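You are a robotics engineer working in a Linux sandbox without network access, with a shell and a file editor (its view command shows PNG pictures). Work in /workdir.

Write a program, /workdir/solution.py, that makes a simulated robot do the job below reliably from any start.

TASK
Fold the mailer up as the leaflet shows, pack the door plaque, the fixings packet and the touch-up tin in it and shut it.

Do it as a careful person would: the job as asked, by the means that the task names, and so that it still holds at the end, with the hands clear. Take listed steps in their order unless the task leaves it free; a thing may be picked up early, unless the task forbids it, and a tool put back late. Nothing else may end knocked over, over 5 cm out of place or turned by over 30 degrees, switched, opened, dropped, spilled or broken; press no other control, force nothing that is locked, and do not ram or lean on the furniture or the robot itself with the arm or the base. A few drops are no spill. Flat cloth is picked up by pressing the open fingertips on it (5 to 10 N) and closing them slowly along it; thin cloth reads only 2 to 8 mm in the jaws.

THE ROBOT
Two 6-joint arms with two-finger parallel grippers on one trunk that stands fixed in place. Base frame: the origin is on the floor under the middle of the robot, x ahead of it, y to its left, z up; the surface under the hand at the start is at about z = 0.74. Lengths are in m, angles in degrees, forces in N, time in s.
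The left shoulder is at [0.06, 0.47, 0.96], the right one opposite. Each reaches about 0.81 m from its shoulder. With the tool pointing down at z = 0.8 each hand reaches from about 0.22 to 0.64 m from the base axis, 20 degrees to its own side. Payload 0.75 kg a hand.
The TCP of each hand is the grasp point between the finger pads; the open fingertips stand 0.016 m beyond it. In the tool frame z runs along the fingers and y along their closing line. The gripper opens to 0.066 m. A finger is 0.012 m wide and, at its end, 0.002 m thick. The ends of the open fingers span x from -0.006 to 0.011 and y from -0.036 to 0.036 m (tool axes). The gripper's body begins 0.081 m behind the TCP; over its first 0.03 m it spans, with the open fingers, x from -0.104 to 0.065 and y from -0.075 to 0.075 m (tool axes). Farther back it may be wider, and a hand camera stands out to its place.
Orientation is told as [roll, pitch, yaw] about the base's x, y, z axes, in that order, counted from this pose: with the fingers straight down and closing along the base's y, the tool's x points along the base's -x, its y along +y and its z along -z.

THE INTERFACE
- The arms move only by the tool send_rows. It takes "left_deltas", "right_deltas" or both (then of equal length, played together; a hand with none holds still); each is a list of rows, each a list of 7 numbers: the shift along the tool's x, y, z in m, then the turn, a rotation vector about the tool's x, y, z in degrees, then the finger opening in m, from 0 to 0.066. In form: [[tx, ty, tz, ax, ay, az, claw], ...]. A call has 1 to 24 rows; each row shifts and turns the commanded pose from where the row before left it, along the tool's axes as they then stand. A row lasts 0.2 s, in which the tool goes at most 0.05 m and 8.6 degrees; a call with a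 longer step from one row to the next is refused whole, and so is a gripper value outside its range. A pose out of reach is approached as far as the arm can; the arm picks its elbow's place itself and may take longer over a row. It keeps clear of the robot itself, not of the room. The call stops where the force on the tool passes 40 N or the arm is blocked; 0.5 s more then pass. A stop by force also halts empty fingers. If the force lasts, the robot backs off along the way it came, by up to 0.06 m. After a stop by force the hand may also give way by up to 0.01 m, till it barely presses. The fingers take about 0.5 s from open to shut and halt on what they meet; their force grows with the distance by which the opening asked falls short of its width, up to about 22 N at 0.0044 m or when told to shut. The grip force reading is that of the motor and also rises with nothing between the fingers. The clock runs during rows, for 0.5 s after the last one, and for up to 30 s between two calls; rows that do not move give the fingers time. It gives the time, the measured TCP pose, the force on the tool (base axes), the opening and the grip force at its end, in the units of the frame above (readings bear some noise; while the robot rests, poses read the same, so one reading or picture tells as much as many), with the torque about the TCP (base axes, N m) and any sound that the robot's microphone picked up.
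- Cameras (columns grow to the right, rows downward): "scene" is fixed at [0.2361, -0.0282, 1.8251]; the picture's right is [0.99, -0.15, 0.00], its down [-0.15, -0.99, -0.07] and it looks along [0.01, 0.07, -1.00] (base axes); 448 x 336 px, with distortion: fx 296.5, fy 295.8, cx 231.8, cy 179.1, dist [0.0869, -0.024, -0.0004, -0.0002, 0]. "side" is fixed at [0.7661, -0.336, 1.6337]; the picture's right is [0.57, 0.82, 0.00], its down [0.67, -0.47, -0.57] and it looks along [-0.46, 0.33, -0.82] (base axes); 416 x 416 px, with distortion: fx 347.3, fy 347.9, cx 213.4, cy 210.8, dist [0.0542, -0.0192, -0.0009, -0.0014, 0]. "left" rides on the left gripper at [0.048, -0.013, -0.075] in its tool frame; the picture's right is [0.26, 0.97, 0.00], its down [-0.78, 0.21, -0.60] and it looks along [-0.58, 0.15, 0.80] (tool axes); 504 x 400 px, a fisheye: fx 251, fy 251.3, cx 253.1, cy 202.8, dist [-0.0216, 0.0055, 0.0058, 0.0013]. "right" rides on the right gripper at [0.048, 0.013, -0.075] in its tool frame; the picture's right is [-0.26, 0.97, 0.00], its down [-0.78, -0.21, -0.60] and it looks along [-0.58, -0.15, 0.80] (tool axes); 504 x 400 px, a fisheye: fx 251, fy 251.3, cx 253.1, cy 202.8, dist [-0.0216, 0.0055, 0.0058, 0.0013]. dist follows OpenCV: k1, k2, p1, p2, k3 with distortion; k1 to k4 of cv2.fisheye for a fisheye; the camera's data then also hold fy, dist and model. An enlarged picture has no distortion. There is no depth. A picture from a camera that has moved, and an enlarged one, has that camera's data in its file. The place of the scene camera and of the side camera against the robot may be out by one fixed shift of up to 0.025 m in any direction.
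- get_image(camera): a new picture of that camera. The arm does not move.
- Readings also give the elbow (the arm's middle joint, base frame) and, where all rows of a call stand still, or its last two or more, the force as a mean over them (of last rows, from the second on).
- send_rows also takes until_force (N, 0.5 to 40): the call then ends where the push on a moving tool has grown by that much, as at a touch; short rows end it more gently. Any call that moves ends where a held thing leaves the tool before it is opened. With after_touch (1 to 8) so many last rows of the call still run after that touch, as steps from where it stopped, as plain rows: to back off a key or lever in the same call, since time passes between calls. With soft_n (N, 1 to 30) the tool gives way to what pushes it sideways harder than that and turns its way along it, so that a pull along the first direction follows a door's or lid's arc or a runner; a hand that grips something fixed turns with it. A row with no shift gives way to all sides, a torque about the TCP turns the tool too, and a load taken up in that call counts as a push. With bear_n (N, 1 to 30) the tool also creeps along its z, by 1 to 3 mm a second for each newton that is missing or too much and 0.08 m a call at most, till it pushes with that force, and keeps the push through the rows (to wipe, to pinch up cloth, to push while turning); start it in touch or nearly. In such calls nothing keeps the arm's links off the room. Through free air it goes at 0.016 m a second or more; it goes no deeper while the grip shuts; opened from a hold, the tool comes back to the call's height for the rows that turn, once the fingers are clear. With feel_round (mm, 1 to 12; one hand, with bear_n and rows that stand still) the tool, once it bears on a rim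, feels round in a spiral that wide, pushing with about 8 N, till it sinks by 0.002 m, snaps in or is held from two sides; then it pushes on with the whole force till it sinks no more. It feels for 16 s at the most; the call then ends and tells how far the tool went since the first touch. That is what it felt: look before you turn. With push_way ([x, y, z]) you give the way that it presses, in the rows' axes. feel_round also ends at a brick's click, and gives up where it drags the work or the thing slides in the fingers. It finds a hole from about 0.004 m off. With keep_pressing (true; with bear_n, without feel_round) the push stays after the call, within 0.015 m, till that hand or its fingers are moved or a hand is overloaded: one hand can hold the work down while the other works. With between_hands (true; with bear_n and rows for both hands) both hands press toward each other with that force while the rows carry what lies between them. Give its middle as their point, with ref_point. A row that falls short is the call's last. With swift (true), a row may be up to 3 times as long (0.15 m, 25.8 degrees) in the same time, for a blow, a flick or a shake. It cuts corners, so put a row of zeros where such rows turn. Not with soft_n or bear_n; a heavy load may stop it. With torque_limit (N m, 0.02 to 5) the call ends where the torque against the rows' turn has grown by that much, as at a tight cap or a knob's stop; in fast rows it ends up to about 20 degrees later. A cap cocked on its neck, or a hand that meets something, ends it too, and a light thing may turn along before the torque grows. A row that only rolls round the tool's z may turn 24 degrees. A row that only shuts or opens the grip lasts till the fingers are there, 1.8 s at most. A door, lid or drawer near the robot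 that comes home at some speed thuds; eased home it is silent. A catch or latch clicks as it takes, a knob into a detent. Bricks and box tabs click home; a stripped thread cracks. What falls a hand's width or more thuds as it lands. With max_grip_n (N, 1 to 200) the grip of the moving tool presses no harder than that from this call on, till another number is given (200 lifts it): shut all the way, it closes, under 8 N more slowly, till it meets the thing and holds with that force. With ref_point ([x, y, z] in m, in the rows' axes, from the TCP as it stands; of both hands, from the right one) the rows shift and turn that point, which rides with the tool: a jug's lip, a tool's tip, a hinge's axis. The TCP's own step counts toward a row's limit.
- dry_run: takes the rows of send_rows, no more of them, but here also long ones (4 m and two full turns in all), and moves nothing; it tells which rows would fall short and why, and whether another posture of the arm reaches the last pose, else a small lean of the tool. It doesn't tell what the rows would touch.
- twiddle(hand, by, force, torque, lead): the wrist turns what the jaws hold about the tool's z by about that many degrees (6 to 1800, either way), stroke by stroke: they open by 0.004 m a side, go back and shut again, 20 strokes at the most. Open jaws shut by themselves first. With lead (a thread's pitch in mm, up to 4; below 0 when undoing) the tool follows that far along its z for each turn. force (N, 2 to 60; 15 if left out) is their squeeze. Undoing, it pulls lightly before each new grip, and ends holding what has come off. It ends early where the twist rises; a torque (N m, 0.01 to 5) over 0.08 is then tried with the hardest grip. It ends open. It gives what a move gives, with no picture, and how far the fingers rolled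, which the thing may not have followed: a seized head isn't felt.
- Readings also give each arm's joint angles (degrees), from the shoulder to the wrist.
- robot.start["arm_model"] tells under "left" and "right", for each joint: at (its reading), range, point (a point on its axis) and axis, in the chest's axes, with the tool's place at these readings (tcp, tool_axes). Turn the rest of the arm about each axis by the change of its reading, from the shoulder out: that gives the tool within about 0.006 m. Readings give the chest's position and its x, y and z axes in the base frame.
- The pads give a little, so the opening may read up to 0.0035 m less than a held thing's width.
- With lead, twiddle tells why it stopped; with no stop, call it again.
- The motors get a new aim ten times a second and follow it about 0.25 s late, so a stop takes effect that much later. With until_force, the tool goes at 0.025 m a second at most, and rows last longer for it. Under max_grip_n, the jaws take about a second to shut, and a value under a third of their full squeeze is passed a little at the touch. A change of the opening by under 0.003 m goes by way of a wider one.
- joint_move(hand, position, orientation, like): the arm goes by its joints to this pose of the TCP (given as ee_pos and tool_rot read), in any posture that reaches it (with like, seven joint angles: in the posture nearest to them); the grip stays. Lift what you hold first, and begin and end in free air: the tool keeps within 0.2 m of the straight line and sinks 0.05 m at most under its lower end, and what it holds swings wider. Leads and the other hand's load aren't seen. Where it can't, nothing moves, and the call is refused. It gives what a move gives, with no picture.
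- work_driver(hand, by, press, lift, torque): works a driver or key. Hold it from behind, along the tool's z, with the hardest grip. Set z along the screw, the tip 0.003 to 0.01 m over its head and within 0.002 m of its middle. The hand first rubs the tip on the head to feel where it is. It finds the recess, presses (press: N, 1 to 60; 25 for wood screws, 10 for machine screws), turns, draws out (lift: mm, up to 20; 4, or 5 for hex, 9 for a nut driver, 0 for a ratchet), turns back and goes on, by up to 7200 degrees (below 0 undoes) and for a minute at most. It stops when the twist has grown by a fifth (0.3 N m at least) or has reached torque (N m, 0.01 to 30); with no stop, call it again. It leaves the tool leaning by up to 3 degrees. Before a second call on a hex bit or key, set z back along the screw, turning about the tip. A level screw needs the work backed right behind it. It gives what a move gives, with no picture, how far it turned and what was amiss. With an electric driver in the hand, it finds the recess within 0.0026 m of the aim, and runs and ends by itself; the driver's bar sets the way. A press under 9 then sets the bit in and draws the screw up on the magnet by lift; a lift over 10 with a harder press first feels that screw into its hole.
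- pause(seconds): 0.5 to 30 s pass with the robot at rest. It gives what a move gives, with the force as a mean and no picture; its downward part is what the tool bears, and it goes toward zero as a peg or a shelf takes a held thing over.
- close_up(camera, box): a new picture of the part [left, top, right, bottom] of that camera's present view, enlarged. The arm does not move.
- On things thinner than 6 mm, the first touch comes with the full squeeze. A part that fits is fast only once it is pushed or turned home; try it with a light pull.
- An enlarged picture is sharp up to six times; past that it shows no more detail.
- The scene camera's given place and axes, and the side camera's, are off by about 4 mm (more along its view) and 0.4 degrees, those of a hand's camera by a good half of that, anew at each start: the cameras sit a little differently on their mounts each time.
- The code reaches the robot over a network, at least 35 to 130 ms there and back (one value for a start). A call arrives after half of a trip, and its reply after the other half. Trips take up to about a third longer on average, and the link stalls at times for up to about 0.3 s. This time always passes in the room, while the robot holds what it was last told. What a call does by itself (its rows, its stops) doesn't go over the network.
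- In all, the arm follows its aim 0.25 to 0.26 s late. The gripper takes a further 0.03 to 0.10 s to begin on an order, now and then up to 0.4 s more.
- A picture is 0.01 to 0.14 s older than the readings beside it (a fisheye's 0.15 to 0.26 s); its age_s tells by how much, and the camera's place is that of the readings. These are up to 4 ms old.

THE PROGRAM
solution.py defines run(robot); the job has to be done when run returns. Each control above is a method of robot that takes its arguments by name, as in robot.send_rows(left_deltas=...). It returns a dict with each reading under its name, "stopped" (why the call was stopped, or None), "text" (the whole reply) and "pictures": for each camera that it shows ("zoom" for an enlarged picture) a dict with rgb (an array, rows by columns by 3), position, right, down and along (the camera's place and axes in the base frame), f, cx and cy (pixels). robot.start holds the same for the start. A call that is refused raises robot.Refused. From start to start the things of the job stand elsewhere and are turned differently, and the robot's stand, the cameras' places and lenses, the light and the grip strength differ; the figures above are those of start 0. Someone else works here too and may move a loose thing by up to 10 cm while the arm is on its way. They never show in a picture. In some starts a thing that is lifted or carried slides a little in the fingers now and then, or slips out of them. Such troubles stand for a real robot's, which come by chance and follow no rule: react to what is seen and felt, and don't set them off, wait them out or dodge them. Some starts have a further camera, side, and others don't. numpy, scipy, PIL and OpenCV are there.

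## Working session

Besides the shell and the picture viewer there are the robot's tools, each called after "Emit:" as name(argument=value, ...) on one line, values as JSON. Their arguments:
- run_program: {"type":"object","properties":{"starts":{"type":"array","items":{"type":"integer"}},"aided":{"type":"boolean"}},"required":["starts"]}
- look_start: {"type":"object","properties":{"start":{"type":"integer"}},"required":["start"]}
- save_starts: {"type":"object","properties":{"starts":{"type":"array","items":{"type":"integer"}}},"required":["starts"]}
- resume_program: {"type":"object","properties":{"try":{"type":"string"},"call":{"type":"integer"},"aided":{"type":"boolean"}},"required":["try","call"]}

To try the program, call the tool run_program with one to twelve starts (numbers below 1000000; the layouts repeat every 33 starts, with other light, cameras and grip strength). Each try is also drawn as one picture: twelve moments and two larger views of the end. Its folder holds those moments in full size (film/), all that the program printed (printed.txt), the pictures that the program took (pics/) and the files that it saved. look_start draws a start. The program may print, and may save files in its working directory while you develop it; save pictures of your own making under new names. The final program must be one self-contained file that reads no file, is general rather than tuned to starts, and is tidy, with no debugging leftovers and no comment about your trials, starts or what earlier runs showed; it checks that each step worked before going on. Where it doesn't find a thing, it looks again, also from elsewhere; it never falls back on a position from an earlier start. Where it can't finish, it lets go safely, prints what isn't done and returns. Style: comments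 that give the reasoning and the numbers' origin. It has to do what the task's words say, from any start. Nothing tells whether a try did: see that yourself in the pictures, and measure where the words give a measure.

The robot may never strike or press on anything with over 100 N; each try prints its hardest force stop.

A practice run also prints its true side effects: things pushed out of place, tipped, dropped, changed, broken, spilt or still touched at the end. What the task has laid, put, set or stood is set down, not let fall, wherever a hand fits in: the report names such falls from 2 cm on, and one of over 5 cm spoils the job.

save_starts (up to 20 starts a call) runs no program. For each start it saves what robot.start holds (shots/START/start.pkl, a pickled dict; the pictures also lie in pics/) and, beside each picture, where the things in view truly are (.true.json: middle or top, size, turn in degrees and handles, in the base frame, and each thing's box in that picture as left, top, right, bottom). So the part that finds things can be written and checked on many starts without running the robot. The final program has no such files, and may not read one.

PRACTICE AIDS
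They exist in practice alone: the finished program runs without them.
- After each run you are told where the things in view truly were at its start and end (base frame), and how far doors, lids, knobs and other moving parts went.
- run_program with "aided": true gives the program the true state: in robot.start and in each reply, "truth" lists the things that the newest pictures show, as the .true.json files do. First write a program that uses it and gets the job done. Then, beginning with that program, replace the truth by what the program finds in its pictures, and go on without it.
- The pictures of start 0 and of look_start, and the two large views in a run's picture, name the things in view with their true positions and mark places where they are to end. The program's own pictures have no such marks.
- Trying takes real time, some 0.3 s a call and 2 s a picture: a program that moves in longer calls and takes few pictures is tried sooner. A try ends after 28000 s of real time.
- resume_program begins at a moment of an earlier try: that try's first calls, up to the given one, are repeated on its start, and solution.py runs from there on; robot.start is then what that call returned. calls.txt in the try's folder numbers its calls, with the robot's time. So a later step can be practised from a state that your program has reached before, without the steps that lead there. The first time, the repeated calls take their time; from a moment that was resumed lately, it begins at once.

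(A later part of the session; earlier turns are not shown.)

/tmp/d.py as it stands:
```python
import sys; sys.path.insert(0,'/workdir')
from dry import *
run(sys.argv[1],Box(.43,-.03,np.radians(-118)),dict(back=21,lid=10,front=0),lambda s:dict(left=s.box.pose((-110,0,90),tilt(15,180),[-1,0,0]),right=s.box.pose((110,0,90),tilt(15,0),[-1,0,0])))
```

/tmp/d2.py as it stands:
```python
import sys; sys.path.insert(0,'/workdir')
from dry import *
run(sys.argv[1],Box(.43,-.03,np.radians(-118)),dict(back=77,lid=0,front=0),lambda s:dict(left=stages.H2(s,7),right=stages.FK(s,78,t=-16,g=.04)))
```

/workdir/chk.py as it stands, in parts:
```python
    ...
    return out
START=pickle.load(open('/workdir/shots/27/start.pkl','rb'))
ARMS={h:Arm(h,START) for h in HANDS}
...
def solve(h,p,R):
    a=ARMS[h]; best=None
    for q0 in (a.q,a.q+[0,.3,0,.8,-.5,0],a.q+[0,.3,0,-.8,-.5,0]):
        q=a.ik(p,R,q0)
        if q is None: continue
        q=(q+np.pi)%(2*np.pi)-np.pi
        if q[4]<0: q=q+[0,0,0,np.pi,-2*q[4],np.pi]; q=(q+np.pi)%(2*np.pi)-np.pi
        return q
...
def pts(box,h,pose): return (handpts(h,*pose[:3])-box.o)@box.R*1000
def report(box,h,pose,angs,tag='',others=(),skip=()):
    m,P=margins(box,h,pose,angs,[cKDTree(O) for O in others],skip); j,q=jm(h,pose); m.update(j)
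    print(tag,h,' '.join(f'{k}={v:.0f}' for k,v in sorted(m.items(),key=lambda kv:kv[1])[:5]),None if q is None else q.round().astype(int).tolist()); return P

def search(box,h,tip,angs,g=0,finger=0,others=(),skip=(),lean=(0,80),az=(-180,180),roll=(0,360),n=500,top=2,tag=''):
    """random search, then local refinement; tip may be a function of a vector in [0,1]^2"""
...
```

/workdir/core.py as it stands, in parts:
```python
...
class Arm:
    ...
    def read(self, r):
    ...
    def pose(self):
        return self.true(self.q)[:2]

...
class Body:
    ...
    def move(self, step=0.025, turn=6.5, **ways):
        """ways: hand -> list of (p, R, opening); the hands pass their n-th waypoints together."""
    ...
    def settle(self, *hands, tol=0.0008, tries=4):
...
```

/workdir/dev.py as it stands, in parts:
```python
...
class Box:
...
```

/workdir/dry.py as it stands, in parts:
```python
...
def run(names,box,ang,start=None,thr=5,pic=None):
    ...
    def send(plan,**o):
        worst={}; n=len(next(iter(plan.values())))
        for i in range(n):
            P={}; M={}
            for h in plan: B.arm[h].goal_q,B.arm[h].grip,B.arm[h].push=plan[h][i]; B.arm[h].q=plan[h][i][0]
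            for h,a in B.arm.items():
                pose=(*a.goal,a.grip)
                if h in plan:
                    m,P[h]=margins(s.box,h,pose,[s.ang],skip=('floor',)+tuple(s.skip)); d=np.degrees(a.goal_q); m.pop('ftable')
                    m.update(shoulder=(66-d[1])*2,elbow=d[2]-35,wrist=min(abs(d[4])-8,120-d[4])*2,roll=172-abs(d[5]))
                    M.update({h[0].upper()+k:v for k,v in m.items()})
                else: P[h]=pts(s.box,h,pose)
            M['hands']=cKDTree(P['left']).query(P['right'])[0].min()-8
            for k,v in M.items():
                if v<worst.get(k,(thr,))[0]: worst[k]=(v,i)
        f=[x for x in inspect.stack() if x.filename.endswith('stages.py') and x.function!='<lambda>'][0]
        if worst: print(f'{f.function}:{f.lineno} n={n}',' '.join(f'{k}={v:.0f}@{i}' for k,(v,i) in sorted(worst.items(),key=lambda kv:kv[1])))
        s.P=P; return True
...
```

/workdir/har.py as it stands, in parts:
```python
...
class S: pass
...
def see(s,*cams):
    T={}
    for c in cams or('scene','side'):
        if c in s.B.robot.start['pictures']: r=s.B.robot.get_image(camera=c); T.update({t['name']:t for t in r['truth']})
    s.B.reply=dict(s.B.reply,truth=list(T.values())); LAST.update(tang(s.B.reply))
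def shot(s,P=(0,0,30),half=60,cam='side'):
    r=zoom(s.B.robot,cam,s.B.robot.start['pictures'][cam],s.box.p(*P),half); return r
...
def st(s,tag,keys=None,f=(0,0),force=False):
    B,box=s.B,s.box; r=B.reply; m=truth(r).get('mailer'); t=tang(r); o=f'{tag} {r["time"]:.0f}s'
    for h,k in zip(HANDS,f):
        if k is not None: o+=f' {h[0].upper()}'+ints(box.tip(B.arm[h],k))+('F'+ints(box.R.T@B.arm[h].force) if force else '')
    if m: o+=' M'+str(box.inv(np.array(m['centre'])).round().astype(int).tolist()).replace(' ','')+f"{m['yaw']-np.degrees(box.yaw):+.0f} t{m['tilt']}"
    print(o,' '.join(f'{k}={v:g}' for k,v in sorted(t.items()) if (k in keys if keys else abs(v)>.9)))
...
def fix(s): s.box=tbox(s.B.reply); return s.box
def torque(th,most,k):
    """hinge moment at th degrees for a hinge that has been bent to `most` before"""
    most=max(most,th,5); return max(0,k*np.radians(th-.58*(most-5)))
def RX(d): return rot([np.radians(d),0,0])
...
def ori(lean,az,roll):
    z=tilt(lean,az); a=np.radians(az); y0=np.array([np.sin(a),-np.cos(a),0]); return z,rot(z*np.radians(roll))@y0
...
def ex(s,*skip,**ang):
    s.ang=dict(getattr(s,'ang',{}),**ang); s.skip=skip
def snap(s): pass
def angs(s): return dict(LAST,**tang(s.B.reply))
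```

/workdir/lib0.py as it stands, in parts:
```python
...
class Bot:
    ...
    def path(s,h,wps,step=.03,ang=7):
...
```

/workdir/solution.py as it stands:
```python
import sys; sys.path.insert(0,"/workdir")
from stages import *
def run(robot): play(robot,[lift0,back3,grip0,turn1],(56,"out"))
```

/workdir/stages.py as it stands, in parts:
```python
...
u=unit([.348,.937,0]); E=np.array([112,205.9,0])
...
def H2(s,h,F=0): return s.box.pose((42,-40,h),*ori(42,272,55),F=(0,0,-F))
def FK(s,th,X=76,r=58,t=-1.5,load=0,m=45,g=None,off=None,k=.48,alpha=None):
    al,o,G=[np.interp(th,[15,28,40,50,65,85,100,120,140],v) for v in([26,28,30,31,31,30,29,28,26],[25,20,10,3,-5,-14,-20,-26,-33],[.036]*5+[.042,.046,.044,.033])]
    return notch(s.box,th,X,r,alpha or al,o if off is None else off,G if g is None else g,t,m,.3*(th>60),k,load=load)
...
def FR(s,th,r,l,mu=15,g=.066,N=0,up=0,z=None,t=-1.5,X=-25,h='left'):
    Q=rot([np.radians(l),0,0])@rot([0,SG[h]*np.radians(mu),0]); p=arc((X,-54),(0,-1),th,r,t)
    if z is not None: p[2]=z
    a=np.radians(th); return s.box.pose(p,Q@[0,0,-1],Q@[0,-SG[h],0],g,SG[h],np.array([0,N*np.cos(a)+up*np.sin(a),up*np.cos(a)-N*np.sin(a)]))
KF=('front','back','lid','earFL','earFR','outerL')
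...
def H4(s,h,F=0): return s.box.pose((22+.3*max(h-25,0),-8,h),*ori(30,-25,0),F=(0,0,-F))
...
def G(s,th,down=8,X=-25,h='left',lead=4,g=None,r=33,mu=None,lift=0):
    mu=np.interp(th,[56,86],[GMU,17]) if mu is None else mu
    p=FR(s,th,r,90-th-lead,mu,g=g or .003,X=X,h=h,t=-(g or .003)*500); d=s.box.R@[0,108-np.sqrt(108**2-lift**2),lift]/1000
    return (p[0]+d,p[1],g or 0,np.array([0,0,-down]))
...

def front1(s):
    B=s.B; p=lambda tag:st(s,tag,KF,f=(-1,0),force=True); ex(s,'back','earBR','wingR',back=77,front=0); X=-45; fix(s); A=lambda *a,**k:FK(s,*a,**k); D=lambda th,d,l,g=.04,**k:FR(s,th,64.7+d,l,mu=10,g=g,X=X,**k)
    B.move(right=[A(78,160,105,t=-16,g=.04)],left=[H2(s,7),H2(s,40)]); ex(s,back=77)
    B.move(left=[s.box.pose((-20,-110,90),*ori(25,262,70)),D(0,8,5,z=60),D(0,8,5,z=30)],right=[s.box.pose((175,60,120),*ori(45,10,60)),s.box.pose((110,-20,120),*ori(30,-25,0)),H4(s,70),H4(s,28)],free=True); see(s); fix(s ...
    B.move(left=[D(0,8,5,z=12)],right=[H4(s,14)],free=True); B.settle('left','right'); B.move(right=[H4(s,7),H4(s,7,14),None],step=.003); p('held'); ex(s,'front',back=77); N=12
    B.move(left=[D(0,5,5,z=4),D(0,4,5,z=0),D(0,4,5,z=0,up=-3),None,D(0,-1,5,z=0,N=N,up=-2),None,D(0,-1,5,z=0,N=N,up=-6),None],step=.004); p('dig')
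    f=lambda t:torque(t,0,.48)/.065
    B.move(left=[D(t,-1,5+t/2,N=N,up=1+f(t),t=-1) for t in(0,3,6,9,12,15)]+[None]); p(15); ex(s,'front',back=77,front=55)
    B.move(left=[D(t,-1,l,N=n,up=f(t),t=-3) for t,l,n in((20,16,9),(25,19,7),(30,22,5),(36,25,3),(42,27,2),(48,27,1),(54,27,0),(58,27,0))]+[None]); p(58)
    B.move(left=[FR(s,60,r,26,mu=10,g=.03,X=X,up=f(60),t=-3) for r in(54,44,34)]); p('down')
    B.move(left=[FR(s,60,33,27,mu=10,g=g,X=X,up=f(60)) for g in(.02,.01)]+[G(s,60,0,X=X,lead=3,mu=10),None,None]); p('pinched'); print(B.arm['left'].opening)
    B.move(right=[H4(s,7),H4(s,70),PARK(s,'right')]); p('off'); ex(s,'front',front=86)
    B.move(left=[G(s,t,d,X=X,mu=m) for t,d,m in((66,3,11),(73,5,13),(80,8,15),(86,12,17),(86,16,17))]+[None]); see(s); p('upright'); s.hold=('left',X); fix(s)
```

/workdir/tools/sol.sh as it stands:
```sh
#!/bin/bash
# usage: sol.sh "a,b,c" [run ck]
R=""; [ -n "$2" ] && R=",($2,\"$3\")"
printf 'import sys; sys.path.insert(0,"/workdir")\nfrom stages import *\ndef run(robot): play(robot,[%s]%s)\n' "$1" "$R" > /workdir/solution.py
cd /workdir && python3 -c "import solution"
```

```bash
cd /workdir; cat > /tmp/s1.py <<'E'
import sys; sys.path.insert(0,'/workdir')
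from chk import *
import stages,har
s=har.S(); s.box=box=Box(.43,-.03,np.radians(-118))
for X,mu in((-45,10),(-60,15)):
    L=[stages.FR(s,th,64,l,mu=mu,g=.04,X=X) for th,l in((0,5),(15,12),(40,26))]
    for l in L: report(box,'left',l,[dict(back=77)],skip=('front','floor'))
    O=[pts(box,'left',l) for l in L]
    search(box,'right',lambda u:(X+10+50*u[0],-35+50*u[1],6),[dict(back=77),dict(back=77,front=60)],others=O,skip=('floor',),lean=(15,50),az=(-70,40),roll=(-180,180),n=300)
E
python3 /tmp/s1.py
```

```text
 left shoulder=46 earFL=47 elbow=51 outerL=54 earFR=60 [51, 43, 86, 10, 44, -75]
 left wrist=51 shoulder=57 elbow=57 earFL=61 stand=69 [52, 38, 92, 7, 35, -72]
 left wrist=19 stand=55 elbow=67 shoulder=70 earFL=79 [54, 31, 102, -6, 20, -61]
 right [15, -35, 6] ori(33, 16, 7): hand=15 back=15 lid=15 front=16 [47, 42, 95, 50, 21, -68]
 right [14, -1, 6] ori(24, -18, -131): earFR=12 hand=12 front=13 lid=16 [51, 43, 88, -7, 26, -118]
 left earFL=41 outerL=47 shoulder=49 elbow=54 table=55 [47, 41, 89, 19, 41, -85]
 left wrist=46 earFL=56 shoulder=59 elbow=61 outerL=66 [48, 36, 96, 19, 33, -86]
 left wrist=13 stand=64 elbow=70 shoulder=72 earFL=74 [50, 30, 105, 17, 16, -86]
 right [-2, -29, 6] ori(26, 8, 180): lid=17 front=18 hand=18 back=19 [49, 44, 86, 20, 27, 143]
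 right [0, -5, 6] ori(21, -17, -125): hand=15 lid=17 front=18 earFR=23 [51, 46, 81, -4, 33, -116]
```

```bash
cd /workdir; cat > /tmp/s1.py <<'E'
import sys; sys.path.insert(0,'/workdir')
from chk import *
import stages,har
s=har.S(); s.box=box=Box(.43,-.03,np.radians(-118))
for X,mu in((-25,18),(-45,18)):
    L=[stages.FR(s,th,64,l,mu=mu,g=.04,X=X) for th,l in((0,5),(15,12),(40,20))]
    for l in L: report(box,'left',l,[dict(back=77)],skip=('front','floor'))
    O=[pts(box,'left',l) for l in L]
    search(box,'right',lambda u:(X+20*u[0],-35+60*u[1],6),[dict(back=77),dict(back=77,front=60)],others=O,skip=('floor',),lean=(15,50),az=(-70,40),roll=(-180,180),n=400,top=3)
E
python3 /tmp/s1.py
```

```text
 left shoulder=46 earFL=50 table=50 elbow=51 earFR=57 [50, 43, 86, 23, 41, -85]
 left wrist=46 shoulder=56 elbow=58 earFL=63 table=65 [51, 38, 93, 22, 33, -86]
 left wrist=31 elbow=62 stand=64 shoulder=65 roll=79 [52, 34, 97, 20, 26, -86]
 right [-18, -31, 6] ori(45, 10, 12): hand=8 front=8 back=11 lid=12 [47, 45, 95, 97, 18, -104]
 right [-5, -9, 6] ori(30, -5, 160): lid=7 hand=8 front=8 wrist=14 [49, 43, 90, 14, 17, 139]
 right [-20, -26, 6] ori(46, 10, 12): back=7 front=8 hand=8 lid=9 [46, 45, 95, 99, 18, -106]
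 left earFL=40 shoulder=48 outerL=48 table=50 elbow=54 [48, 42, 89, 24, 41, -88]
 left wrist=45 earFL=56 shoulder=58 elbow=60 table=65 [49, 37, 95, 24, 33, -90]
 left wrist=31 elbow=64 shoulder=67 stand=72 roll=74 [49, 32, 99, 23, 25, -91]
 right [-25, -30, 6] ori(44, 12, 15): back=9 lid=10 front=11 hand=12 [47, 46, 92, 87, 19, -92]
 right [-38, -31, 6] ori(45, 10, 12): hand=8 front=8 back=11 lid=12 [47, 47, 89, 88, 18, -94]
 right [-38, -20, 6] ori(46, 5, 13): lid=7 back=7 hand=7 wrist=8 [48, 47, 91, 102, 14, -102]
```

```bash
cd /workdir; python3 - <<'E'
s=open('stages.py').read()
import re
s=re.sub(r"def H4\(s,h,F=0\): .*","def H4(s,h,F=0): return s.box.pose((-22+.8*max(h-14,0),-28,h),*ori(43,12,15),F=(0,0,-F))",s)
a=s.index('def front1(s):')
s=s[:a]+'''def front1(s):
    B=s.B; p=lambda tag:st(s,tag,KF,f=(-1,0),force=True); ex(s,'back','earBR','wingR',back=77,front=0); X=-45; fix(s); A=lambda *a,**k:FK(s,*a,**k)
    def D(th,d,l,g=.04,N=0,**k):
        q=FR(s,th,64.7+d,l,mu=18,g=g,X=X,N=N,**k); return (*q[:3],q[3]+s.box.R@[N*.2,0,0])
    B.move(right=[A(78,160,105,t=-16,g=.04)],left=[H2(s,7),H2(s,40)]); ex(s,back=77)
    B.move(left=[s.box.pose((-20,-110,90),*ori(25,262,70)),D(0,8,5,z=60),D(0,8,5,z=30)],right=[s.box.pose((175,40,120),*ori(45,10,50)),s.box.pose((120,-28,100),*ori(43,12,15)),H4(s,60),H4(s,28)],free=True); see(s); fix(s); p('above')
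    B.move(left=[D(0,8,5,z=12)],right=[H4(s,14)],free=True); B.settle('left','right'); B.move(right=[H4(s,7),H4(s,7,14),None],step=.003); p('held'); ex(s,'front',back=77); N=12
    B.move(left=[D(0,5,5,z=4),D(0,4,5,z=0),D(0,4,5,z=0,up=-3),None,D(0,-1,5,z=0,N=N,up=-2),None,D(0,-1,5,z=0,N=N,up=-6),None],step=.004); p('dig')
    f=lambda t:torque(t,0,.48)/.065
    B.move(left=[D(t,-1,5+t/2,N=N,up=1+f(t),t=-1) for t in(0,3,6,9,12,15)]+[None]); p(15); ex(s,'front',back=77,front=55)
    B.move(left=[D(t,-1,l,N=n,up=f(t),t=-3) for t,l,n in((20,15,9),(25,17,7),(30,19,5),(36,21,3),(42,22,2),(48,23,1),(54,24,0),(60,24,0))]+[None]); p(60)
    B.move(left=[FR(s,62,r,24,mu=18,g=.03,X=X,up=f(60)*.5,N=f(60)*.0,t=-3) for r in(54,44,34)]); p('down')
    B.move(left=[FR(s,62,33,24,mu=18,g=g,X=X,up=f(60)) for g in(.02,.01)]+[G(s,62,0,X=X,lead=3,mu=18),None,None]); p('pinched'); print(B.arm['left'].opening)
    B.move(right=[H4(s,7),H4(s,30),H4(s,80),s.box.pose((170,-30,110),*ori(43,12,15))]); p('off'); ex(s,'front',front=86)
    B.move(left=[G(s,t,d,X=X,mu=17) for t,d in((67,3),(73,5),(80,8),(86,12),(86,16))]+[None]); see(s); p('upright'); s.hold=('left',X); fix(s)
'''
open('stages.py','w').write(s)
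E
python3 /tmp/d2.py front1,turn1; tools/sol.sh front1,turn1 57 back3
```

```text
0.0662
```

Emit:
resume_program(try="057_start27", call=52, aided=true)

```text
start 27: the program ran to its end; ended at 140 s after 23 calls; force stops 0; side effects: mailer front is still touched; picture: runs/059_start27/film.png
truly, at the start (base frame, m): mailer middle [0.324, -0.002, 0.741], turned -87.0 degrees; door plaque middle [0.3, 0.336, 0.748], turned 127.0 degrees; mailer inside top [0.328, -0.002, 0.743], turned -87.0 degrees; fixings packet middle [0.381, -0.291, 0.748], turned 132.0 degrees; touch-up tin middle [0.486, -0.314, 0.748], turned -162.0 degrees; mailer left back ear middle [0.403, 0.116, 0.741], turned to 0.0 degrees (shut 90.0, open 0.0); mailer left lid wing middle [0.49, 0.112, 0.741], turned to 0.0 degrees (shut 90.0, open 0.0); mailer left outer wall middle [0.317, 0.124, 0.741], turned to -0.0 degrees (shut 90.0, open 0.0); mailer left wall top middle [0.316, 0.16, 0.741], turned to 0.0 degrees (shut 90.0, open 0.0); mailer back wall middle [0.41, 0.002, 0.741], turned to -0.0 degrees (shut 90.0, open 0.0); mailer left inner wall middle [0.314, 0.195, 0.741], turned to 0.0 degrees (shut 90.0, open 0.0); mailer lid middle [0.495, 0.006, 0.741], turned to -0.0 degrees (shut 90.0, open 0.0); mailer left front ear middle [0.233, 0.107, 0.741], turned to -0.0 degrees (shut 90.0, open 0.0); mailer tuck flap middle [0.576, 0.011, 0.741], turned to -0.0 degrees (shut 90.0, open 0.0); mailer front wall middle [0.238, -0.006, 0.741], turned to 0.0 degrees (shut 90.0, open 0.0); mailer right back ear middle [0.414, -0.111, 0.741], turned to 0.0 degrees (shut 90.0, open 0.0)
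truly, at the end (base frame, m): mailer middle [0.44, -0.028, 0.741], turned -120.0 degrees; door plaque middle [0.3, 0.336, 0.748], turned 127.0 degrees; mailer inside top [0.443, -0.03, 0.743], turned -120.0 degrees; fixings packet middle [0.385, -0.303, 0.748], turned 130.0 degrees; touch-up tin middle [0.498, -0.264, 0.748], turned -161.0 degrees; mailer front wall middle [0.365, 0.016, 0.741], turned to -0.0 degrees (shut 90.0, open 0.0); mailer left front ear middle [0.423, 0.114, 0.742], turned to 0.1 degrees (shut 90.0, open 0.0); mailer right inner wall middle [0.341, -0.198, 0.742], turned to -0.1 degrees (shut 90.0, open 0.0); mailer right wall top middle [0.359, -0.168, 0.742], turned to 0.4 degrees (shut 90.0, open 0.0); mailer right front ear middle [0.309, -0.083, 0.742], turned to 0.1 degrees (shut 90.0, open 0.0); mailer right outer wall middle [0.377, -0.137, 0.742], turned to 0.3 degrees (shut 90.0, open 0.0); mailer right lid wing middle [0.464, -0.164, 0.853], turned to -1.0 degrees (shut 90.0, open 0.0); mailer right back ear middle [0.439, -0.158, 0.771], turned to -4.4 degrees (shut 90.0, open 0.0); mailer left outer wall middle [0.503, 0.081, 0.742], turned to 0.1 degrees (shut 90.0, open 0.0); mailer back wall middle [0.494, -0.059, 0.773], turned to 73.8 degrees (shut 90.0, open 0.0); mailer left wall top middle [0.521, 0.113, 0.742], turned to 0.2 degrees (shut 90.0, open 0.0)
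truly, parts that move: mailer left back ear turns from 90 (shut) to 0 (open) degrees: 0 at the start, -4.4 to 0.1 on the way, -4.4 at the end; mailer left lid wing turns from 90 (shut) to 0 (open) degrees: 0 at the start, 0 to 0 on the way, 0 at the end; mailer left outer wall turns from 90 (shut) to 0 (open) degrees: -0 at the start, -0 to 0.1 on the way, 0.1 at the end; mailer left wall top turns from 90 (shut) to 0 (open) degrees: 0 at the start, 0 to 0.3 on the way, 0.2 at the end; mailer back wall turns from 90 (shut) to 0 (open) degrees: -0 at the start, -0 to 143 on the way, 73.8 at the end; mailer left inner wall turns from 90 (shut) to 0 (open) degrees: 0 at the start, -0.1 to 0 on the way, -0.1 at the end; mailer lid turns from 90 (shut) to 0 (open) degrees: -0 at the start, -21.3 to 9.1 on the way, -2.9 at the end; mailer left front ear turns from 90 (shut) to 0 (open) degrees: -0 at the start, -0 to 0.1 on the way, 0.1 at the end
above 109s L[-47,-128,31]F[2,4,4] R[-8,-29,16]F[10,-1,7] M[0,0,1]-0 t0 back=76.5 earFL=0.1 earFR=0.1 front=0.9 lid=-2.9 outerL=0
held 116s L[-44,-124,16]F[1,-1,-9] R[-23,-30,8]F[-8,2,25] M[-7,1,1]-0 t0 back=75.8 earFL=0.1 earFR=0.1 front=0.9 lid=-2.9 outerL=0
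dig 120s L[-46,-112,2]F[-2,-11,16] R[-23,-27,7]F[0,1,26] M[-6,5,1]-1 t0 back=74.5 earFL=0.1 earFR=0.1 front=0.1 lid=-2.9 outerL=0.1
15 122s L[-45,-102,29]F[2,11,-7] R[-23,-26,8]F[2,0,27] M[-6,5,1]-1 t0 back=74.5 earFL=0.1 earFR=0.1 front=0 lid=-2.9 outerL=0.1
60 125s L[-47,-80,65]F[-4,-15,3] R[-23,-26,8]F[1,0,28] M[-6,5,1]-1 t0 back=74.5 earFL=0.1 earFR=0.1 front=0 lid=-2.9 outerL=0.1
down 126s L[-48,-70,30]F[-4,-13,5] R[-23,-26,8]F[2,0,28] M[-6,5,1]-1 t0 back=74.5 earFL=0.1 earFR=0.1 front=0 lid=-2.9 outerL=0.1
pinched 128s L[-44,-70,31]F[4,13,-5] R[-23,-26,8]F[0,0,28] M[-6,5,1]-1 t0 back=74.5 earFL=0.1 earFR=0.1 front=0 lid=-2.9 outerL=0.1
0.0
off 132s L[-44,-71,31]F[2,9,-5] R[169,-29,112]F[-11,3,-8] M[-6,5,1]-1 t0 back=74.4 earFL=0.1 earFR=0.1 front=0 outerL=0.1
upright 134s L[-53,-70,5]F[2,4,11] R[170,-30,112]F[-10,3,-6] M[-7,4,1]-1 t0 back=73.9 earFL=0.1 front=0 outerL=0.1
== front1 call 72
carried 139s L[-60,-67,5] R[143,-86,112] M[-3,20,1]-26 t0 back=73.8 earBR=-4.4 wingR=-1
== turn1 call 75
```

```bash
cd /workdir; python3 - <<'E'
s=open('stages.py').read()
s+='''
def nosed(s,q,ph):
    Q=rot(s.box.R[:,0]*np.radians(ph)); o=s.box.p(0,-54,1.5); return (o+Q@(q[0]-o),Q@q[1],q[2])
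H5O=[50,280,60]; PIN=[45,-2]
def H5(s,h,F=0): return s.box.pose((20,-72-1.0*max(h-14,0),h),*ori(*H5O),F=(0,0,-F))
def front3(s):
    B=s.B; p=lambda tag:st(s,tag,KF,f=(0,1)); A=lambda *a,**k:FK(s,*a,alpha=PIN[0],**k); fix(s); th=87; top=68
    ex(s,'back','lid','earBR','wingR',back=86,front=0)
    B.move(right=[A(th,72,52,g=g,off=o) for g,o in((.036,-8),(.028,-4),(.02,PIN[1]),(.012,PIN[1]),(.004,PIN[1]))]+[(*A(th,72,52,g=.003,off=PIN[1])[:2],0),None,None]); p('pinched'); print(B.arm['right'].opening)
    P=lambda ph:nosed(s,(*A(th,72,52,g=.003,off=PIN[1])[:2],0),ph)
    B.move(left=[H2(s,7),H2(s,25),H5(s,25),H5(s,14),H5(s,7),H5(s,7,14),None],step=.012); p('held'); ex(s,*s.skip[:0],'back','earBR',nose=40,front=40); s.skip=('back','earBR','wingR')
    B.move(right=[P(a) for a in range(5,41,5)]); p(40); ex(s,*s.skip,nose=top,front=top)
    B.move(right=[P(a) for a in np.linspace(45,top,6)]+[None]*10); p(top); shot(s,(0,-40,80),90); snap(s); ex(s,*s.skip,nose=40,front=40)
    B.move(right=[P(a) for a in np.linspace(top,40,7)]); p(40); ex(s,*s.skip,'front')
    B.move(left=[H5(s,7),H5(s,14),H5(s,80)],step=.015); p('off'); ex(s,*s.skip[:3],nose=0,front=35)
    B.move(right=[P(a) for a in range(35,-1,-5)]+[None]); see(s); p('down'); fix(s)
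'''
open('stages.py','w').write(s)
E
python3 /tmp/d2.py front3
```

```text
0.0662
front3:183 n=17 Lstand=-14@10 Ltable=3@10Traceback (most recent call last):
  File "/tmp/d2.py", line 3, in <module>
    run(sys.argv[1],Box(.43,-.03,np.radians(-118)),dict(back=77,lid=0,front=0),lambda s:dict(left=stages.H2(s,7),right=stages.FK(s,78,t=-16,g=.04)))
    ~~~^^^^^^^^^^^^^^^^^^^^^^^^^^^^^^^^^^^^^^^^^^^^^^^^^^^^^^^^^^^^^^^^^^^^^^^^^^^^^^^^^^^^^^^^^^^^^^^^^^^^^^^^^^^^^^^^^^^^^^^^^^^^^^^^^^^^^^^^^^^^^
  File "/workdir/dry.py", line 32, in run
    for n in names.split(','): getattr(stages,n)(s)
                               ~~~~~~~~~~~~~~~~~^^^
  File "/workdir/stages.py", line 184, in front3
    B.move(right=[P(a) for a in range(5,41,5)]); p(40); ex(s,*s.skip,nose=top,front=top)
    ~~~~~~^^^^^^^^^^^^^^^^^^^^^^^^^^^^^^^^^^^^^
  File "/workdir/core.py", line 221, in move
    raise Trouble(f"the {h} hand cannot reach {np.round(p + dp * k / n, 3)} {q if q is None else np.degrees(q).round()}")
core.Trouble: the right hand cannot reach [ 0.41 -0.12  0.84] [ 46.  22. 121. 189.  11. -36.]
```

```bash
cd /workdir; cat > /tmp/s2.py <<'E'
import sys; sys.path.insert(0,'/workdir')
from chk import *
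import stages,har
s=har.S(); s.box=box=Box(.43,-.03,np.radians(-118))
a=ARMS['right']
print('fork',[np.degrees(solve('right',*stages.FK(s,t)[:2])).round().astype(int).tolist()[3:] for t in(21,40,60,85,100,120,143)])
for al in(15,30,45,60):
  for off in(-8,0,8):
    q=solve('right',*stages.FK(s,87,72,52,alpha=al,g=.003,off=off)[:2]); o=[]
    for ph in range(0,71,5):
        P=stages.nosed(s,stages.FK(s,87,72,52,alpha=al,g=.003,off=off),ph); q=a.ik(P[0],P[1],q)
        if q is None: break
        if ph%15==0 or ph==70: o.append(np.degrees(q).round().astype(int).tolist()[3:])
    print(al,off,o)
E
python3 /tmp/s2.py
```

```text
fork [[98, 47, 107], [103, 51, 86], [104, 53, 67], [107, 50, 44], [110, 45, 30], [119, 37, 9], [138, 28, -22]]
15 -8 [[129, 63, 20], [137, 58, 4], [148, 55, -15], [163, 54, -35], [178, 56, -56], [188, 59, -70]]
15 0 [[143, 62, 13], [152, 60, -5], [163, 61, -23], [175, 63, -42], [187, 68, -60], [193, 72, -71]]
15 8 [[158, 62, 6], [167, 64, -11], [177, 67, -29], [186, 72, -45], [194, 79, -61], [198, 83, -71]]
30 -8 [[116, 44, 37], [132, 36, 16], [156, 32, -13], [186, 34, -47], [208, 43, -72], [218, 51, -84]]
30 0 [[133, 40, 25], [153, 36, -1], [178, 38, -29], [199, 45, -54], [213, 55, -73], [220, 63, -82]]
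30 8 [[153, 38, 11], [174, 39, -15], [194, 45, -39], [208, 55, -58], [218, 67, -73], [222, 74, -81]]
45 -8 [[86, 32, 70], [99, 17, 54], [178, 7, -28], [236, 21, -89], [247, 39, -101], [250, 50, -105]]
45 0 [[101, 22, 59], [144, 11, 13], [216, 17, -62], [237, 33, -85], [244, 50, -95], [247, 61, -100]]
45 8 [[129, 15, 35], [196, 15, -36], [228, 28, -70], [239, 45, -83], [244, 61, -92], [246, 70, -96]]
60 -8 [[45, 35, 114], [23, 21, 133], [-31, 18, 186], [-68, 30, 222], [-81, 46, 233], [-85, 57, 236]]
60 0 [[39, 25, 122], [-4, 15, 163], [-62, 21, 219], [-81, 37, 237], [-87, 54, 242], [-90, 65, 242]]
60 8 [[22, 16, 141], [-47, 15, 208], [-79, 29, 238], [-88, 46, 246], [-92, 63, 247], [-93, 73, 247]]
```

```bash
cd /workdir; grep -H "^dig\|^up \|^let go\|^under" runs/04[0-9]*/printed.txt runs/03[5-9]*/printed.txt | head -30; cat > /tmp/s1.py <<'E'
import sys; sys.path.insert(0,'/workdir')
from chk import *
import stages,har
s=har.S(); s.box=box=Box(.43,-.03,np.radians(-118))
for X,flip in((-60,0),(-60,1),(-30,1)):
    L=[stages.FR(s,th,64,l,mu=0,g=.04,X=X) for th,l in((0,5),(15,12),(40,20))]
    if flip: L=[(p+R@[.006,0,0],R@np.diag([-1,-1,1]),g) for p,R,g,F in L]
    for l in L: report(box,'left',l,[dict(back=77)],skip=('front','floor'))
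    O=[pts(box,'left',l) for l in L]
    search(box,'right',lambda u:(X+10+30*u[0],-35+60*u[1],6),[dict(back=77),dict(back=77,front=60)],others=O,skip=('floor',),lean=(15,55),az=(-70,40),roll=(-180,180),n=300,top=2)
E
python3 /tmp/s1.py
```

```text
runs/040_start27/printed.txt:dig 25s R[111,206,1] M[1,0,1]-1 t0 back=0 lid=-0 wingR=-0
runs/040_start27/printed.txt:let go 33s R[114,216,14] M[0,0,1]-1 t0 back=0 lid=0.3 wingR=0.1
runs/040_start27/printed.txt:dig 37s R[111,206,1] M[0,0,1]-0 t0 back=0 lid=0.3 wingR=0.1
runs/040_start27/printed.txt:let go 45s R[114,215,15] M[0,0,1]-0 t0 back=0 lid=5.8 wingR=-0.1
runs/041_start27/printed.txt:dig 26s R[111,205,1] M[0,0,1]+0 t0 back=0 earBR=0.1 front=0.1 lid=-0 wingR=-0
runs/041_start27/printed.txt:up 30s R[110,183,70] M[0,-1,1]+0 t0 back=9.1 earBR=0.1 front=0.1 lid=27.7 wingR=14.5
runs/041_start27/printed.txt:let go 32s R[113,211,20] M[-1,-2,1]+0 t0 back=0 earBR=0.1 front=0.1 lid=6.3 wingR=-1.3
runs/041_start27/printed.txt:under 35s R[108,201,2] M[-1,-2,1]+0 t0 back=0 earBR=0.1 front=0.1 lid=6.3 wingR=-1.3
runs/043_start27/printed.txt:under 35s R[108,200,2] M[-1,-2,1]+0 t0 back=0 earBR=0.1 front=0.2 lid=6.7 wingR=-1.3
runs/046_start27/printed.txt:dig 117s R[-64,-118,2]F[-5,-13,19] M[-7,-1,2]-4 t0 back=50.8 earFL=0.3 earFR=0.6 front=0 lid=-9.1 outerL=0.2
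runs/046_start27/printed.txt:up 121s R[-55,-111,23]F[-13,-7,-8] M[-5,6,4]-1 t3 back=50.2 earFL=0.3 earFR=0.6 front=11.3 lid=-9.1 outerL=0.1
runs/046_start27/printed.txt:let go 123s R[-60,-125,10]F[-16,8,-6] M[-6,5,2]-1 t0 back=46.8 earFL=0.3 earFR=0.6 front=0.7 lid=-9.1 outerL=0.5
runs/046_start27/printed.txt:under 125s R[-59,-122,11]F[-13,7,-7] M[-6,5,2]-1 t0 back=46.8 earFL=0.3 earFR=0.6 front=0.7 lid=-9.1 outerL=0.4
runs/047_start27/printed.txt:dig 116s R[-63,-117,2]F[7,-17,15] M[-1,4,1]+1 t0 back=69.8 earFL=0.1 earFR=0.1 front=0.1 lid=-7 outerL=0.1
runs/047_start27/printed.txt:up 120s R[-52,-84,32]F[-18,7,-6] M[-1,6,1]+1 t0 back=69.7 earFL=0.1 earFR=0.1 front=0.9 lid=-7 outerL=0.1
runs/047_start27/printed.txt:let go 122s R[-61,-125,10]F[-19,7,-6] M[-1,6,1]+1 t0 back=69.7 earFL=0.1 earFR=0.1 front=0.9 lid=-7 outerL=0.1
runs/047_start27/printed.txt:under 124s R[-63,-115,3]F[-15,1,-3] M[-1,6,1]+1 t0 back=69.7 earFL=0.1 earFR=0.1 front=0.4 lid=-7 outerL=0.1
runs/048_start27/printed.txt:under 105s L[-26,-98,5] R[72,88,43] M[-8,3,14]-1 t11 back=64.9 earFL=0.1 earFR=0.1 front=0.2 lid=-23.7 outerL=0.9
runs/048_start27/printed.txt:let go 108s L[-25,-98,6] R[140,109,80] M[-4,5,10]-3 t9 back=69.9 earFL=0.1 earFR=0.1 front=0.2 lid=-17.6 outerL=0.7
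runs/035_start27/printed.txt:up 10.9 L [-126.2   -4.8   10.9] [ -6. -14.   3.] R [123.6   2.   11.7] [-10.   2.  -8.] M[-26.  16.   2.] -88.0 t0 
runs/036_start27/printed.txt:let go 29s L[61,46,8] R[113,212,15] M[71,14,1]-1 t0 
runs/037_start27/printed.txt:let go 33s L[54,45,6] R[113,209,10] M[3,3,1]+0 t0 
runs/038_start27/printed.txt:let go 35s L[54,40,6] R[113,212,10] M[0,0,1]+0 t0 lid=-1
runs/039_start27/printed.txt:dig 27s R[110,206,1] M[0,0,1]-1 t0 back=0 lid=-0 wingR=-0
runs/039_start27/printed.txt:up 30s R[110,206,10] M[0,0,1]-1 t0 back=2.1 lid=1.4 wingR=1.3
runs/039_start27/printed.txt:let go 32s R[113,211,3] M[0,0,1]-1 t0 back=0 lid=-0 wingR=0.5
runs/039_start27/printed.txt:dig 37s R[110,206,1] M[0,0,1]-1 t0 back=0 lid=-0 wingR=-0
runs/039_start27/printed.txt:up 40s R[111,206,8] M[0,0,1]-1 t0 back=1.7 lid=0.9 wingR=1.3
runs/039_start27/printed.txt:let go 42s R[113,210,4] M[0,0,1]-1 t0 back=0 lid=-0 wingR=0
 left shoulder=44 elbow=48 earFL=49 outerL=55 earFR=63 [53, 44, 83, -3, 49, -63]
 left elbow=55 shoulder=55 wrist=63 earFL=64 stand=65 [55, 39, 90, -8, 41, -58]
 left wrist=51 elbow=59 stand=63 shoulder=64 earFL=83 [56, 34, 94, -16, 35, -51]
 right [-21, 20, 6] ori(36, -29, 142): lid=6 front=6 roll=6 hand=7 [52, 46, 87, -44, 17, -159]
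 right [-20, -16, 6] ori(42, 15, 22): lid=1 back=1 hand=7 wingR=8 [44, 46, 90, 73, 22, -75]
 left shoulder=45 earFL=48 elbow=48 roll=49 outerL=54 [53, 43, 83, -3, 49, 116]
 left roll=44 elbow=55 shoulder=56 wrist=62 earFL=64 [54, 38, 90, -8, 41, 121]
 left roll=37 wrist=50 elbow=60 shoulder=65 stand=68 [55, 34, 95, -16, 35, 128]
 right [-22, 18, 6] ori(32, -24, 134): roll=2 lid=2 hand=3 earBR=3 [51, 46, 84, -20, 19, 163]
 right [-46, 13, 6] ori(27, 26, 29): lid=1 tuck=1 back=4 hand=5 [43, 57, 60, 27, 47, -32]
 left shoulder=41 elbow=44 roll=45 earFL=61 earFR=63 [56, 46, 79, -3, 51, 120]
 left roll=40 elbow=51 shoulder=51 stand=55 wrist=67 [57, 40, 86, -8, 43, 125]
 left roll=33 stand=54 wrist=55 elbow=55 shoulder=60 [58, 36, 90, -16, 37, 132]
 right [10, 21, 6] ori(34, -32, 137): front=7 lid=7 hand=7 roll=9 [52, 43, 94, -49, 17, -156]
 right [-3, -33, 6] ori(44, 14, 66): lid=1 hand=1 front=4 earFR=10 [45, 44, 97, 92, 21, -49]
```

```bash
cd /workdir; python3 - <<'E'
s=open('stages.py').read()
a=s.index('def nosed(s,q,ph)')
s=s[:a]+'''def HV(s,h,F=0,lean=42,Y=-50): return s.box.pose((42,Y,h),*ori(lean,272,55),F=(0,0,-F))
def front3(s):
    B=s.B; p=lambda tag:st(s,tag,KF,f=(0,1)); fix(s); th=100; top=57
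    def L(ph,most=0):
        q=FK(s,th+ph,g=.04,off=np.interp(th+ph,[100,120,140,160],[-20,-26,-32,-38])); a=np.radians(ph); F=torque(th,143,.48)/.058
        T=(torque(ph,most,.48)+.08*np.cos(a)-F*(.058+.108*np.cos(np.radians(th))))/.106
        return (q[0]+s.box.R@[0,.108*(np.cos(a)-1),.108*np.sin(a)],*q[1:3],s.box.R@RX(th+ph)@[0,T,F])
    ex(s,'back','earBR','wingR',back=th,front=0)
    B.move(left=[H2(s,7),H2(s,14),HV(s,14),HV(s,7),HV(s,7,14),None],step=.006); p('held')
    B.move(right=[FK(s,t,m=143,load=1,t=d) for t,d in((80,-8),(86,-1.5),(93,-1.5),(100,-1.5))]+[L(0)]); p(0); ex(s,*s.skip,nose=30,front=30)
    B.move(right=[L(a) for a in range(5,31,5)]); p(30); ex(s,*s.skip,nose=top,front=top)
    B.move(right=[L(a) for a in np.linspace(35,top,6)]+[None]*10); p(top); shot(s,(0,-40,80),90); snap(s); ex(s,*s.skip,nose=30,front=30)
    B.move(right=[L(a,top) for a in np.linspace(top,30,7)]); p(30); ex(s,*s.skip,nose=0,front=30)
    B.move(right=[L(a,a/.58+5) for a in range(25,-1,-5)],left=[HV(s,7,12,l) for l in np.linspace(40,27,6)]); p(0); ex(s,*s.skip,back=77)
    B.move(right=[FK(s,t,m=140,load=1) for t in(95,88,80)]+[FK(s,78,t=-16,g=.04),FK(s,78,160,105,t=-16,g=.04)])
    B.move(left=[HV(s,7,0,27),HV(s,40,0,27),HV(s,90,0,27,-90)]); see(s); p('rest'); fix(s)
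'''
open('stages.py','w').write(s)
E
python3 /tmp/d2.py front3;  tools/sol.sh front3 57 back3
```

```text
front3:183 n=5 Rtable=5@0
front3:185 n=16 hands=-7@4 Rwrist=2@5
front3:186 n=7 hands=-7@1 Rlid=0@2 Rwrist=2@0
front3:187 n=6 Lfront=0@0 Rlid=0@2
front3:188 n=9 Rtable=2@4 Rlid=4@1
```

```bash
cd /workdir; for X in 20 0; do sed -i "s/def HV(s,h,F=0,lean=42,Y=-50): return s.box.pose(([0-9]*,/def HV(s,h,F=0,lean=42,Y=-50): return s.box.pose(($X,/" stages.py; python3 /tmp/d2.py front3; done
```

```text
front3:183 n=5 Rtable=5@0
front3:185 n=16 hands=-6@5 Rwrist=2@5
front3:186 n=7 hands=-6@0 Rlid=0@2 Rwrist=2@0
front3:187 n=6 Lfront=0@0 Rlid=0@2
front3:188 n=9 Rtable=2@4 Rlid=4@1
front3:183 n=5 Rtable=5@0
front3:185 n=16 hands=-3@5 Rwrist=2@5
front3:186 n=7 hands=-3@0 Rlid=0@2 Rwrist=2@0
front3:187 n=6 Lfront=0@0 Rlid=0@2
front3:188 n=9 Rtable=2@4 Rlid=4@1
```

```bash
cd /workdir; cat > /tmp/s1.py <<'E'
import sys; sys.path.insert(0,'/workdir')
from chk import *
import stages,har
from har import RX
s=har.S(); s.box=box=Box(.43,-.03,np.radians(-118))
def L(ph,th=98):
    q=stages.FK(s,th+ph,g=.04,off=np.interp(th+ph,[100,120,140,160],[-20,-26,-32,-38])); a=np.radians(ph)
    return (q[0]+s.box.R@[0,.108*(np.cos(a)-1),.108*np.sin(a)],*q[1:3])
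for top in(48,55):
    O=[pts(box,'right',L(p)) for p in(30,top)]; report(box,'right',L(top),[dict(back=98,nose=top,front=top)],skip=('back','earBR','wingR'))
    search(box,'left',lambda u:(-10+52*u[0],-50,7),[dict(back=98,nose=top,front=top,lid=-8)],others=O,skip=('floor',),lean=(25,60),az=(200,310),roll=(-180,180),n=400,top=3)
E
python3 /tmp/s1.py
```

```text
 right wrist=12 fore=17 innerR=28 lid=31 stand=38 [47, 17, 126, 133, 16, -13]
 left [0, -50, 7] ori(42, 277, -130): stand=15 lid=15 table=17 front=20 [66, 46, 91, -72, 30, -124]
 left [15, -50, 7] ori(41, 275, -133): lid=14 stand=15 table=18 tuck=18 [67, 47, 88, -66, 30, -128]
 left [-1, -50, 7] ori(47, 257, 51): lid=12 table=12 wrist=13 tuck=15 [61, 43, 100, -121, 17, 84]
 right fore=-5 wrist=1 stand=28 innerR=31 lid=32 [52, 16, 127, 155, 11, -35]
 left [-9, -50, 7] ori(45, 273, -134): lid=7 tuck=7 table=8 stand=14 [65, 45, 95, -85, 27, -111]
 left [-10, -50, 7] ori(45, 267, -139): table=5 tuck=6 lid=7 back=14 [63, 44, 98, -95, 22, -102]
 left [19, -50, 7] ori(42, 263, -180): lid=3 table=4 stand=5 back=10 [64, 45, 93, -80, 20, -78]
```

```bash
cd /workdir; python3 - <<'E'
s=open('stages.py').read()
a=s.index('def HV(s,h')
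s=s[:a]+'''HVO=[35,272,15]
def HV(s,h,F=0,Y=-49): return s.box.pose((40,Y,h),*ori(*HVO),F=(0,0,-F))
def walls(s):
    B=s.B; p=lambda tag:st(s,tag,K,f=(0,1)); r0=angs(s)['back']; A=lambda *a,**k:FK(s,*a,**k); ex(s); top=75
    B.move(left=[HV(s,60),HV(s,30)],right=[A(r0,150,85,40),A(r0,125,80,-6)],free=True); see(s)
    B.move(left=[HV(s,14)],right=[A(r0,112,76,-9)],free=True); B.settle('left','right'); B.move(left=[HV(s,7),HV(s,7,14),None],step=.003); fix(s); p('held')
    B.move(right=[A(r0,76,57,-9),None],step=.008); p('in'); ex(s,'back','earBR','wingR')
    def L(ph,t=-1.5):
        q=A(ph+28+ph/10,t=t,g=.036); a=np.radians(ph); return (q[0]+s.box.R@[0,.108*(np.cos(a)-1),.108*np.sin(a)],*q[1:3])
    B.move(right=[L(0,-4)]+[L(a) for a in range(5,41,5)]); p(40); ex(s,*s.skip,nose=top,front=top,back=36)
    B.move(right=[L(a) for a in range(45,top+1,5)]+[None]*8); p(top); shot(s,(0,-40,80),90); ex(s,*s.skip,nose=40,front=40,back=30)
    B.move(right=[L(a) for a in range(top-5,39,-5)]); p(40); ex(s,*s.skip,nose=0,front=36)
    B.move(right=[L(a) for a in range(35,-1,-5)]+[L(0,-5),None]); see(s); p('down'); ex(s,*s.skip,back=70,lid=0)
    B.move(right=[A(t,load=1) for t in np.linspace(30,70,9)]); p(70); ex(s,*s.skip,back=122,lid=-5)
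    B.move(right=[A(t,load=1) for t in np.linspace(75,122,9)]); p(122); ex(s,*s.skip,back=140,lid=-22)
    B.move(right=[A(t,load=1.1) for t in(127,132,137,141,144,146)]+[None]*12); p(146); shot(s,(0,-20,60),80); ex(s,*s.skip,back=76,lid=0)
    B.move(right=[A(t,m=140,load=1) for t in np.linspace(135,80,10)]+[A(78,t=-16,g=.04),A(78,160,105,t=-16,g=.04)])
    B.move(left=[HV(s,7),HV(s,40),HV(s,90,0,-80)]); see(s); p('rest'); fix(s)
'''
open('stages.py','w').write(s)
E
python3 /tmp/d.py walls,grip0;  tools/sol.sh walls,grip0 56 out
```

```text
walls:180 n=7 RwingR=0@2 RearBR=0@4 Rtable=1@5
walls:184 n=15 hands=-8@3
walls:185 n=7 hands=-8@2
walls:187 n=9 Rlid=0@0 Rtable=5@8
walls:189 n=18 Rlid=3@5
walls:190 n=16 Rtable=2@11 Rlid=4@9
walls:191 n=10 Lfront=1@0
0.0662
```

```bash
cd /workdir; cat > /tmp/s1.py <<'E'
import sys; sys.path.insert(0,'/workdir')
from chk import *
import stages,har
s=har.S(); s.box=box=Box(.43,-.03,np.radians(-118))
def L(ph):
    q=stages.FK(s,ph+28+ph/10,g=.036); a=np.radians(ph)
    return (q[0]+s.box.R@[0,.108*(np.cos(a)-1),.108*np.sin(a)],*q[1:3])
for top in(68,75):
    O=[pts(box,'right',p) for p in(L(55),L(top),stages.FK(s,143))]; report(box,'right',L(top),[dict(back=36,nose=top,front=top)],skip=('back','earBR','wingR'))
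    search(box,'left',lambda u:(25+17*u[0],-49,7),[dict(back=36,nose=top,front=top,lid=10),dict(back=143,lid=-28,front=30)],others=O,skip=('floor',),lean=(20,50),az=(220,310),roll=(-90,90),n=400,top=3)
E
python3 /tmp/s1.py
```

```text
 right innerR=21 lid=27 wingL=39 outerR=40 topR=40 [38, 15, 125, 106, 35, 44]
 left [33, -49, 7] ori(36, 265, 86): front=3 lid=4 tuck=7 stand=17 [65, 47, 85, -48, 25, -14]
 left [38, -49, 7] ori(27, 290, -72): tuck=2 lid=2 back=2 hand=7 [67, 54, 66, -31, 49, 148]
 left [37, -49, 7] ori(26, 257, 78): lid=1 tuck=2 back=2 front=12 [62, 48, 77, -18, 31, -43]
 right innerR=21 lid=26 wingL=39 wrist=39 outerR=40 [43, 13, 126, 109, 30, 38]
 left [33, -49, 7] ori(36, 265, 86): front=3 lid=4 tuck=7 back=7 [65, 47, 85, -48, 25, -14]
 left [41, -49, 7] ori(44, 262, 66): front=0 table=14 lid=14 stand=15 [67, 47, 90, -80, 21, 36]
 left [26, -49, 7] ori(22, 269, -90): back=0 lid=0 tuck=2 hand=16 [62, 49, 73, -19, 40, 136]
```

```bash
cd /workdir; sed -i 's/^HVO=.*/HVO=[31,261,82]/; s/return s.box.pose((40,Y,h),\*ori(\*HVO)/return s.box.pose((35,Y,h),*ori(*HVO)/; s/back=140,lid=-22)/back=140,lid=-26)/' stages.py; python3 /tmp/d.py walls,grip0;  tools/sol.sh walls,grip0,turn1 56 out
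```

```text
walls:180 n=7 RwingR=0@2 RearBR=0@4 Rtable=1@5
walls:187 n=9 Rlid=0@0 Rtable=5@8
walls:189 n=18 Rlid=3@5
walls:190 n=16 Rtable=2@11 Rlid=4@9
walls:191 n=10 Lfront=2@0
0.0662
```

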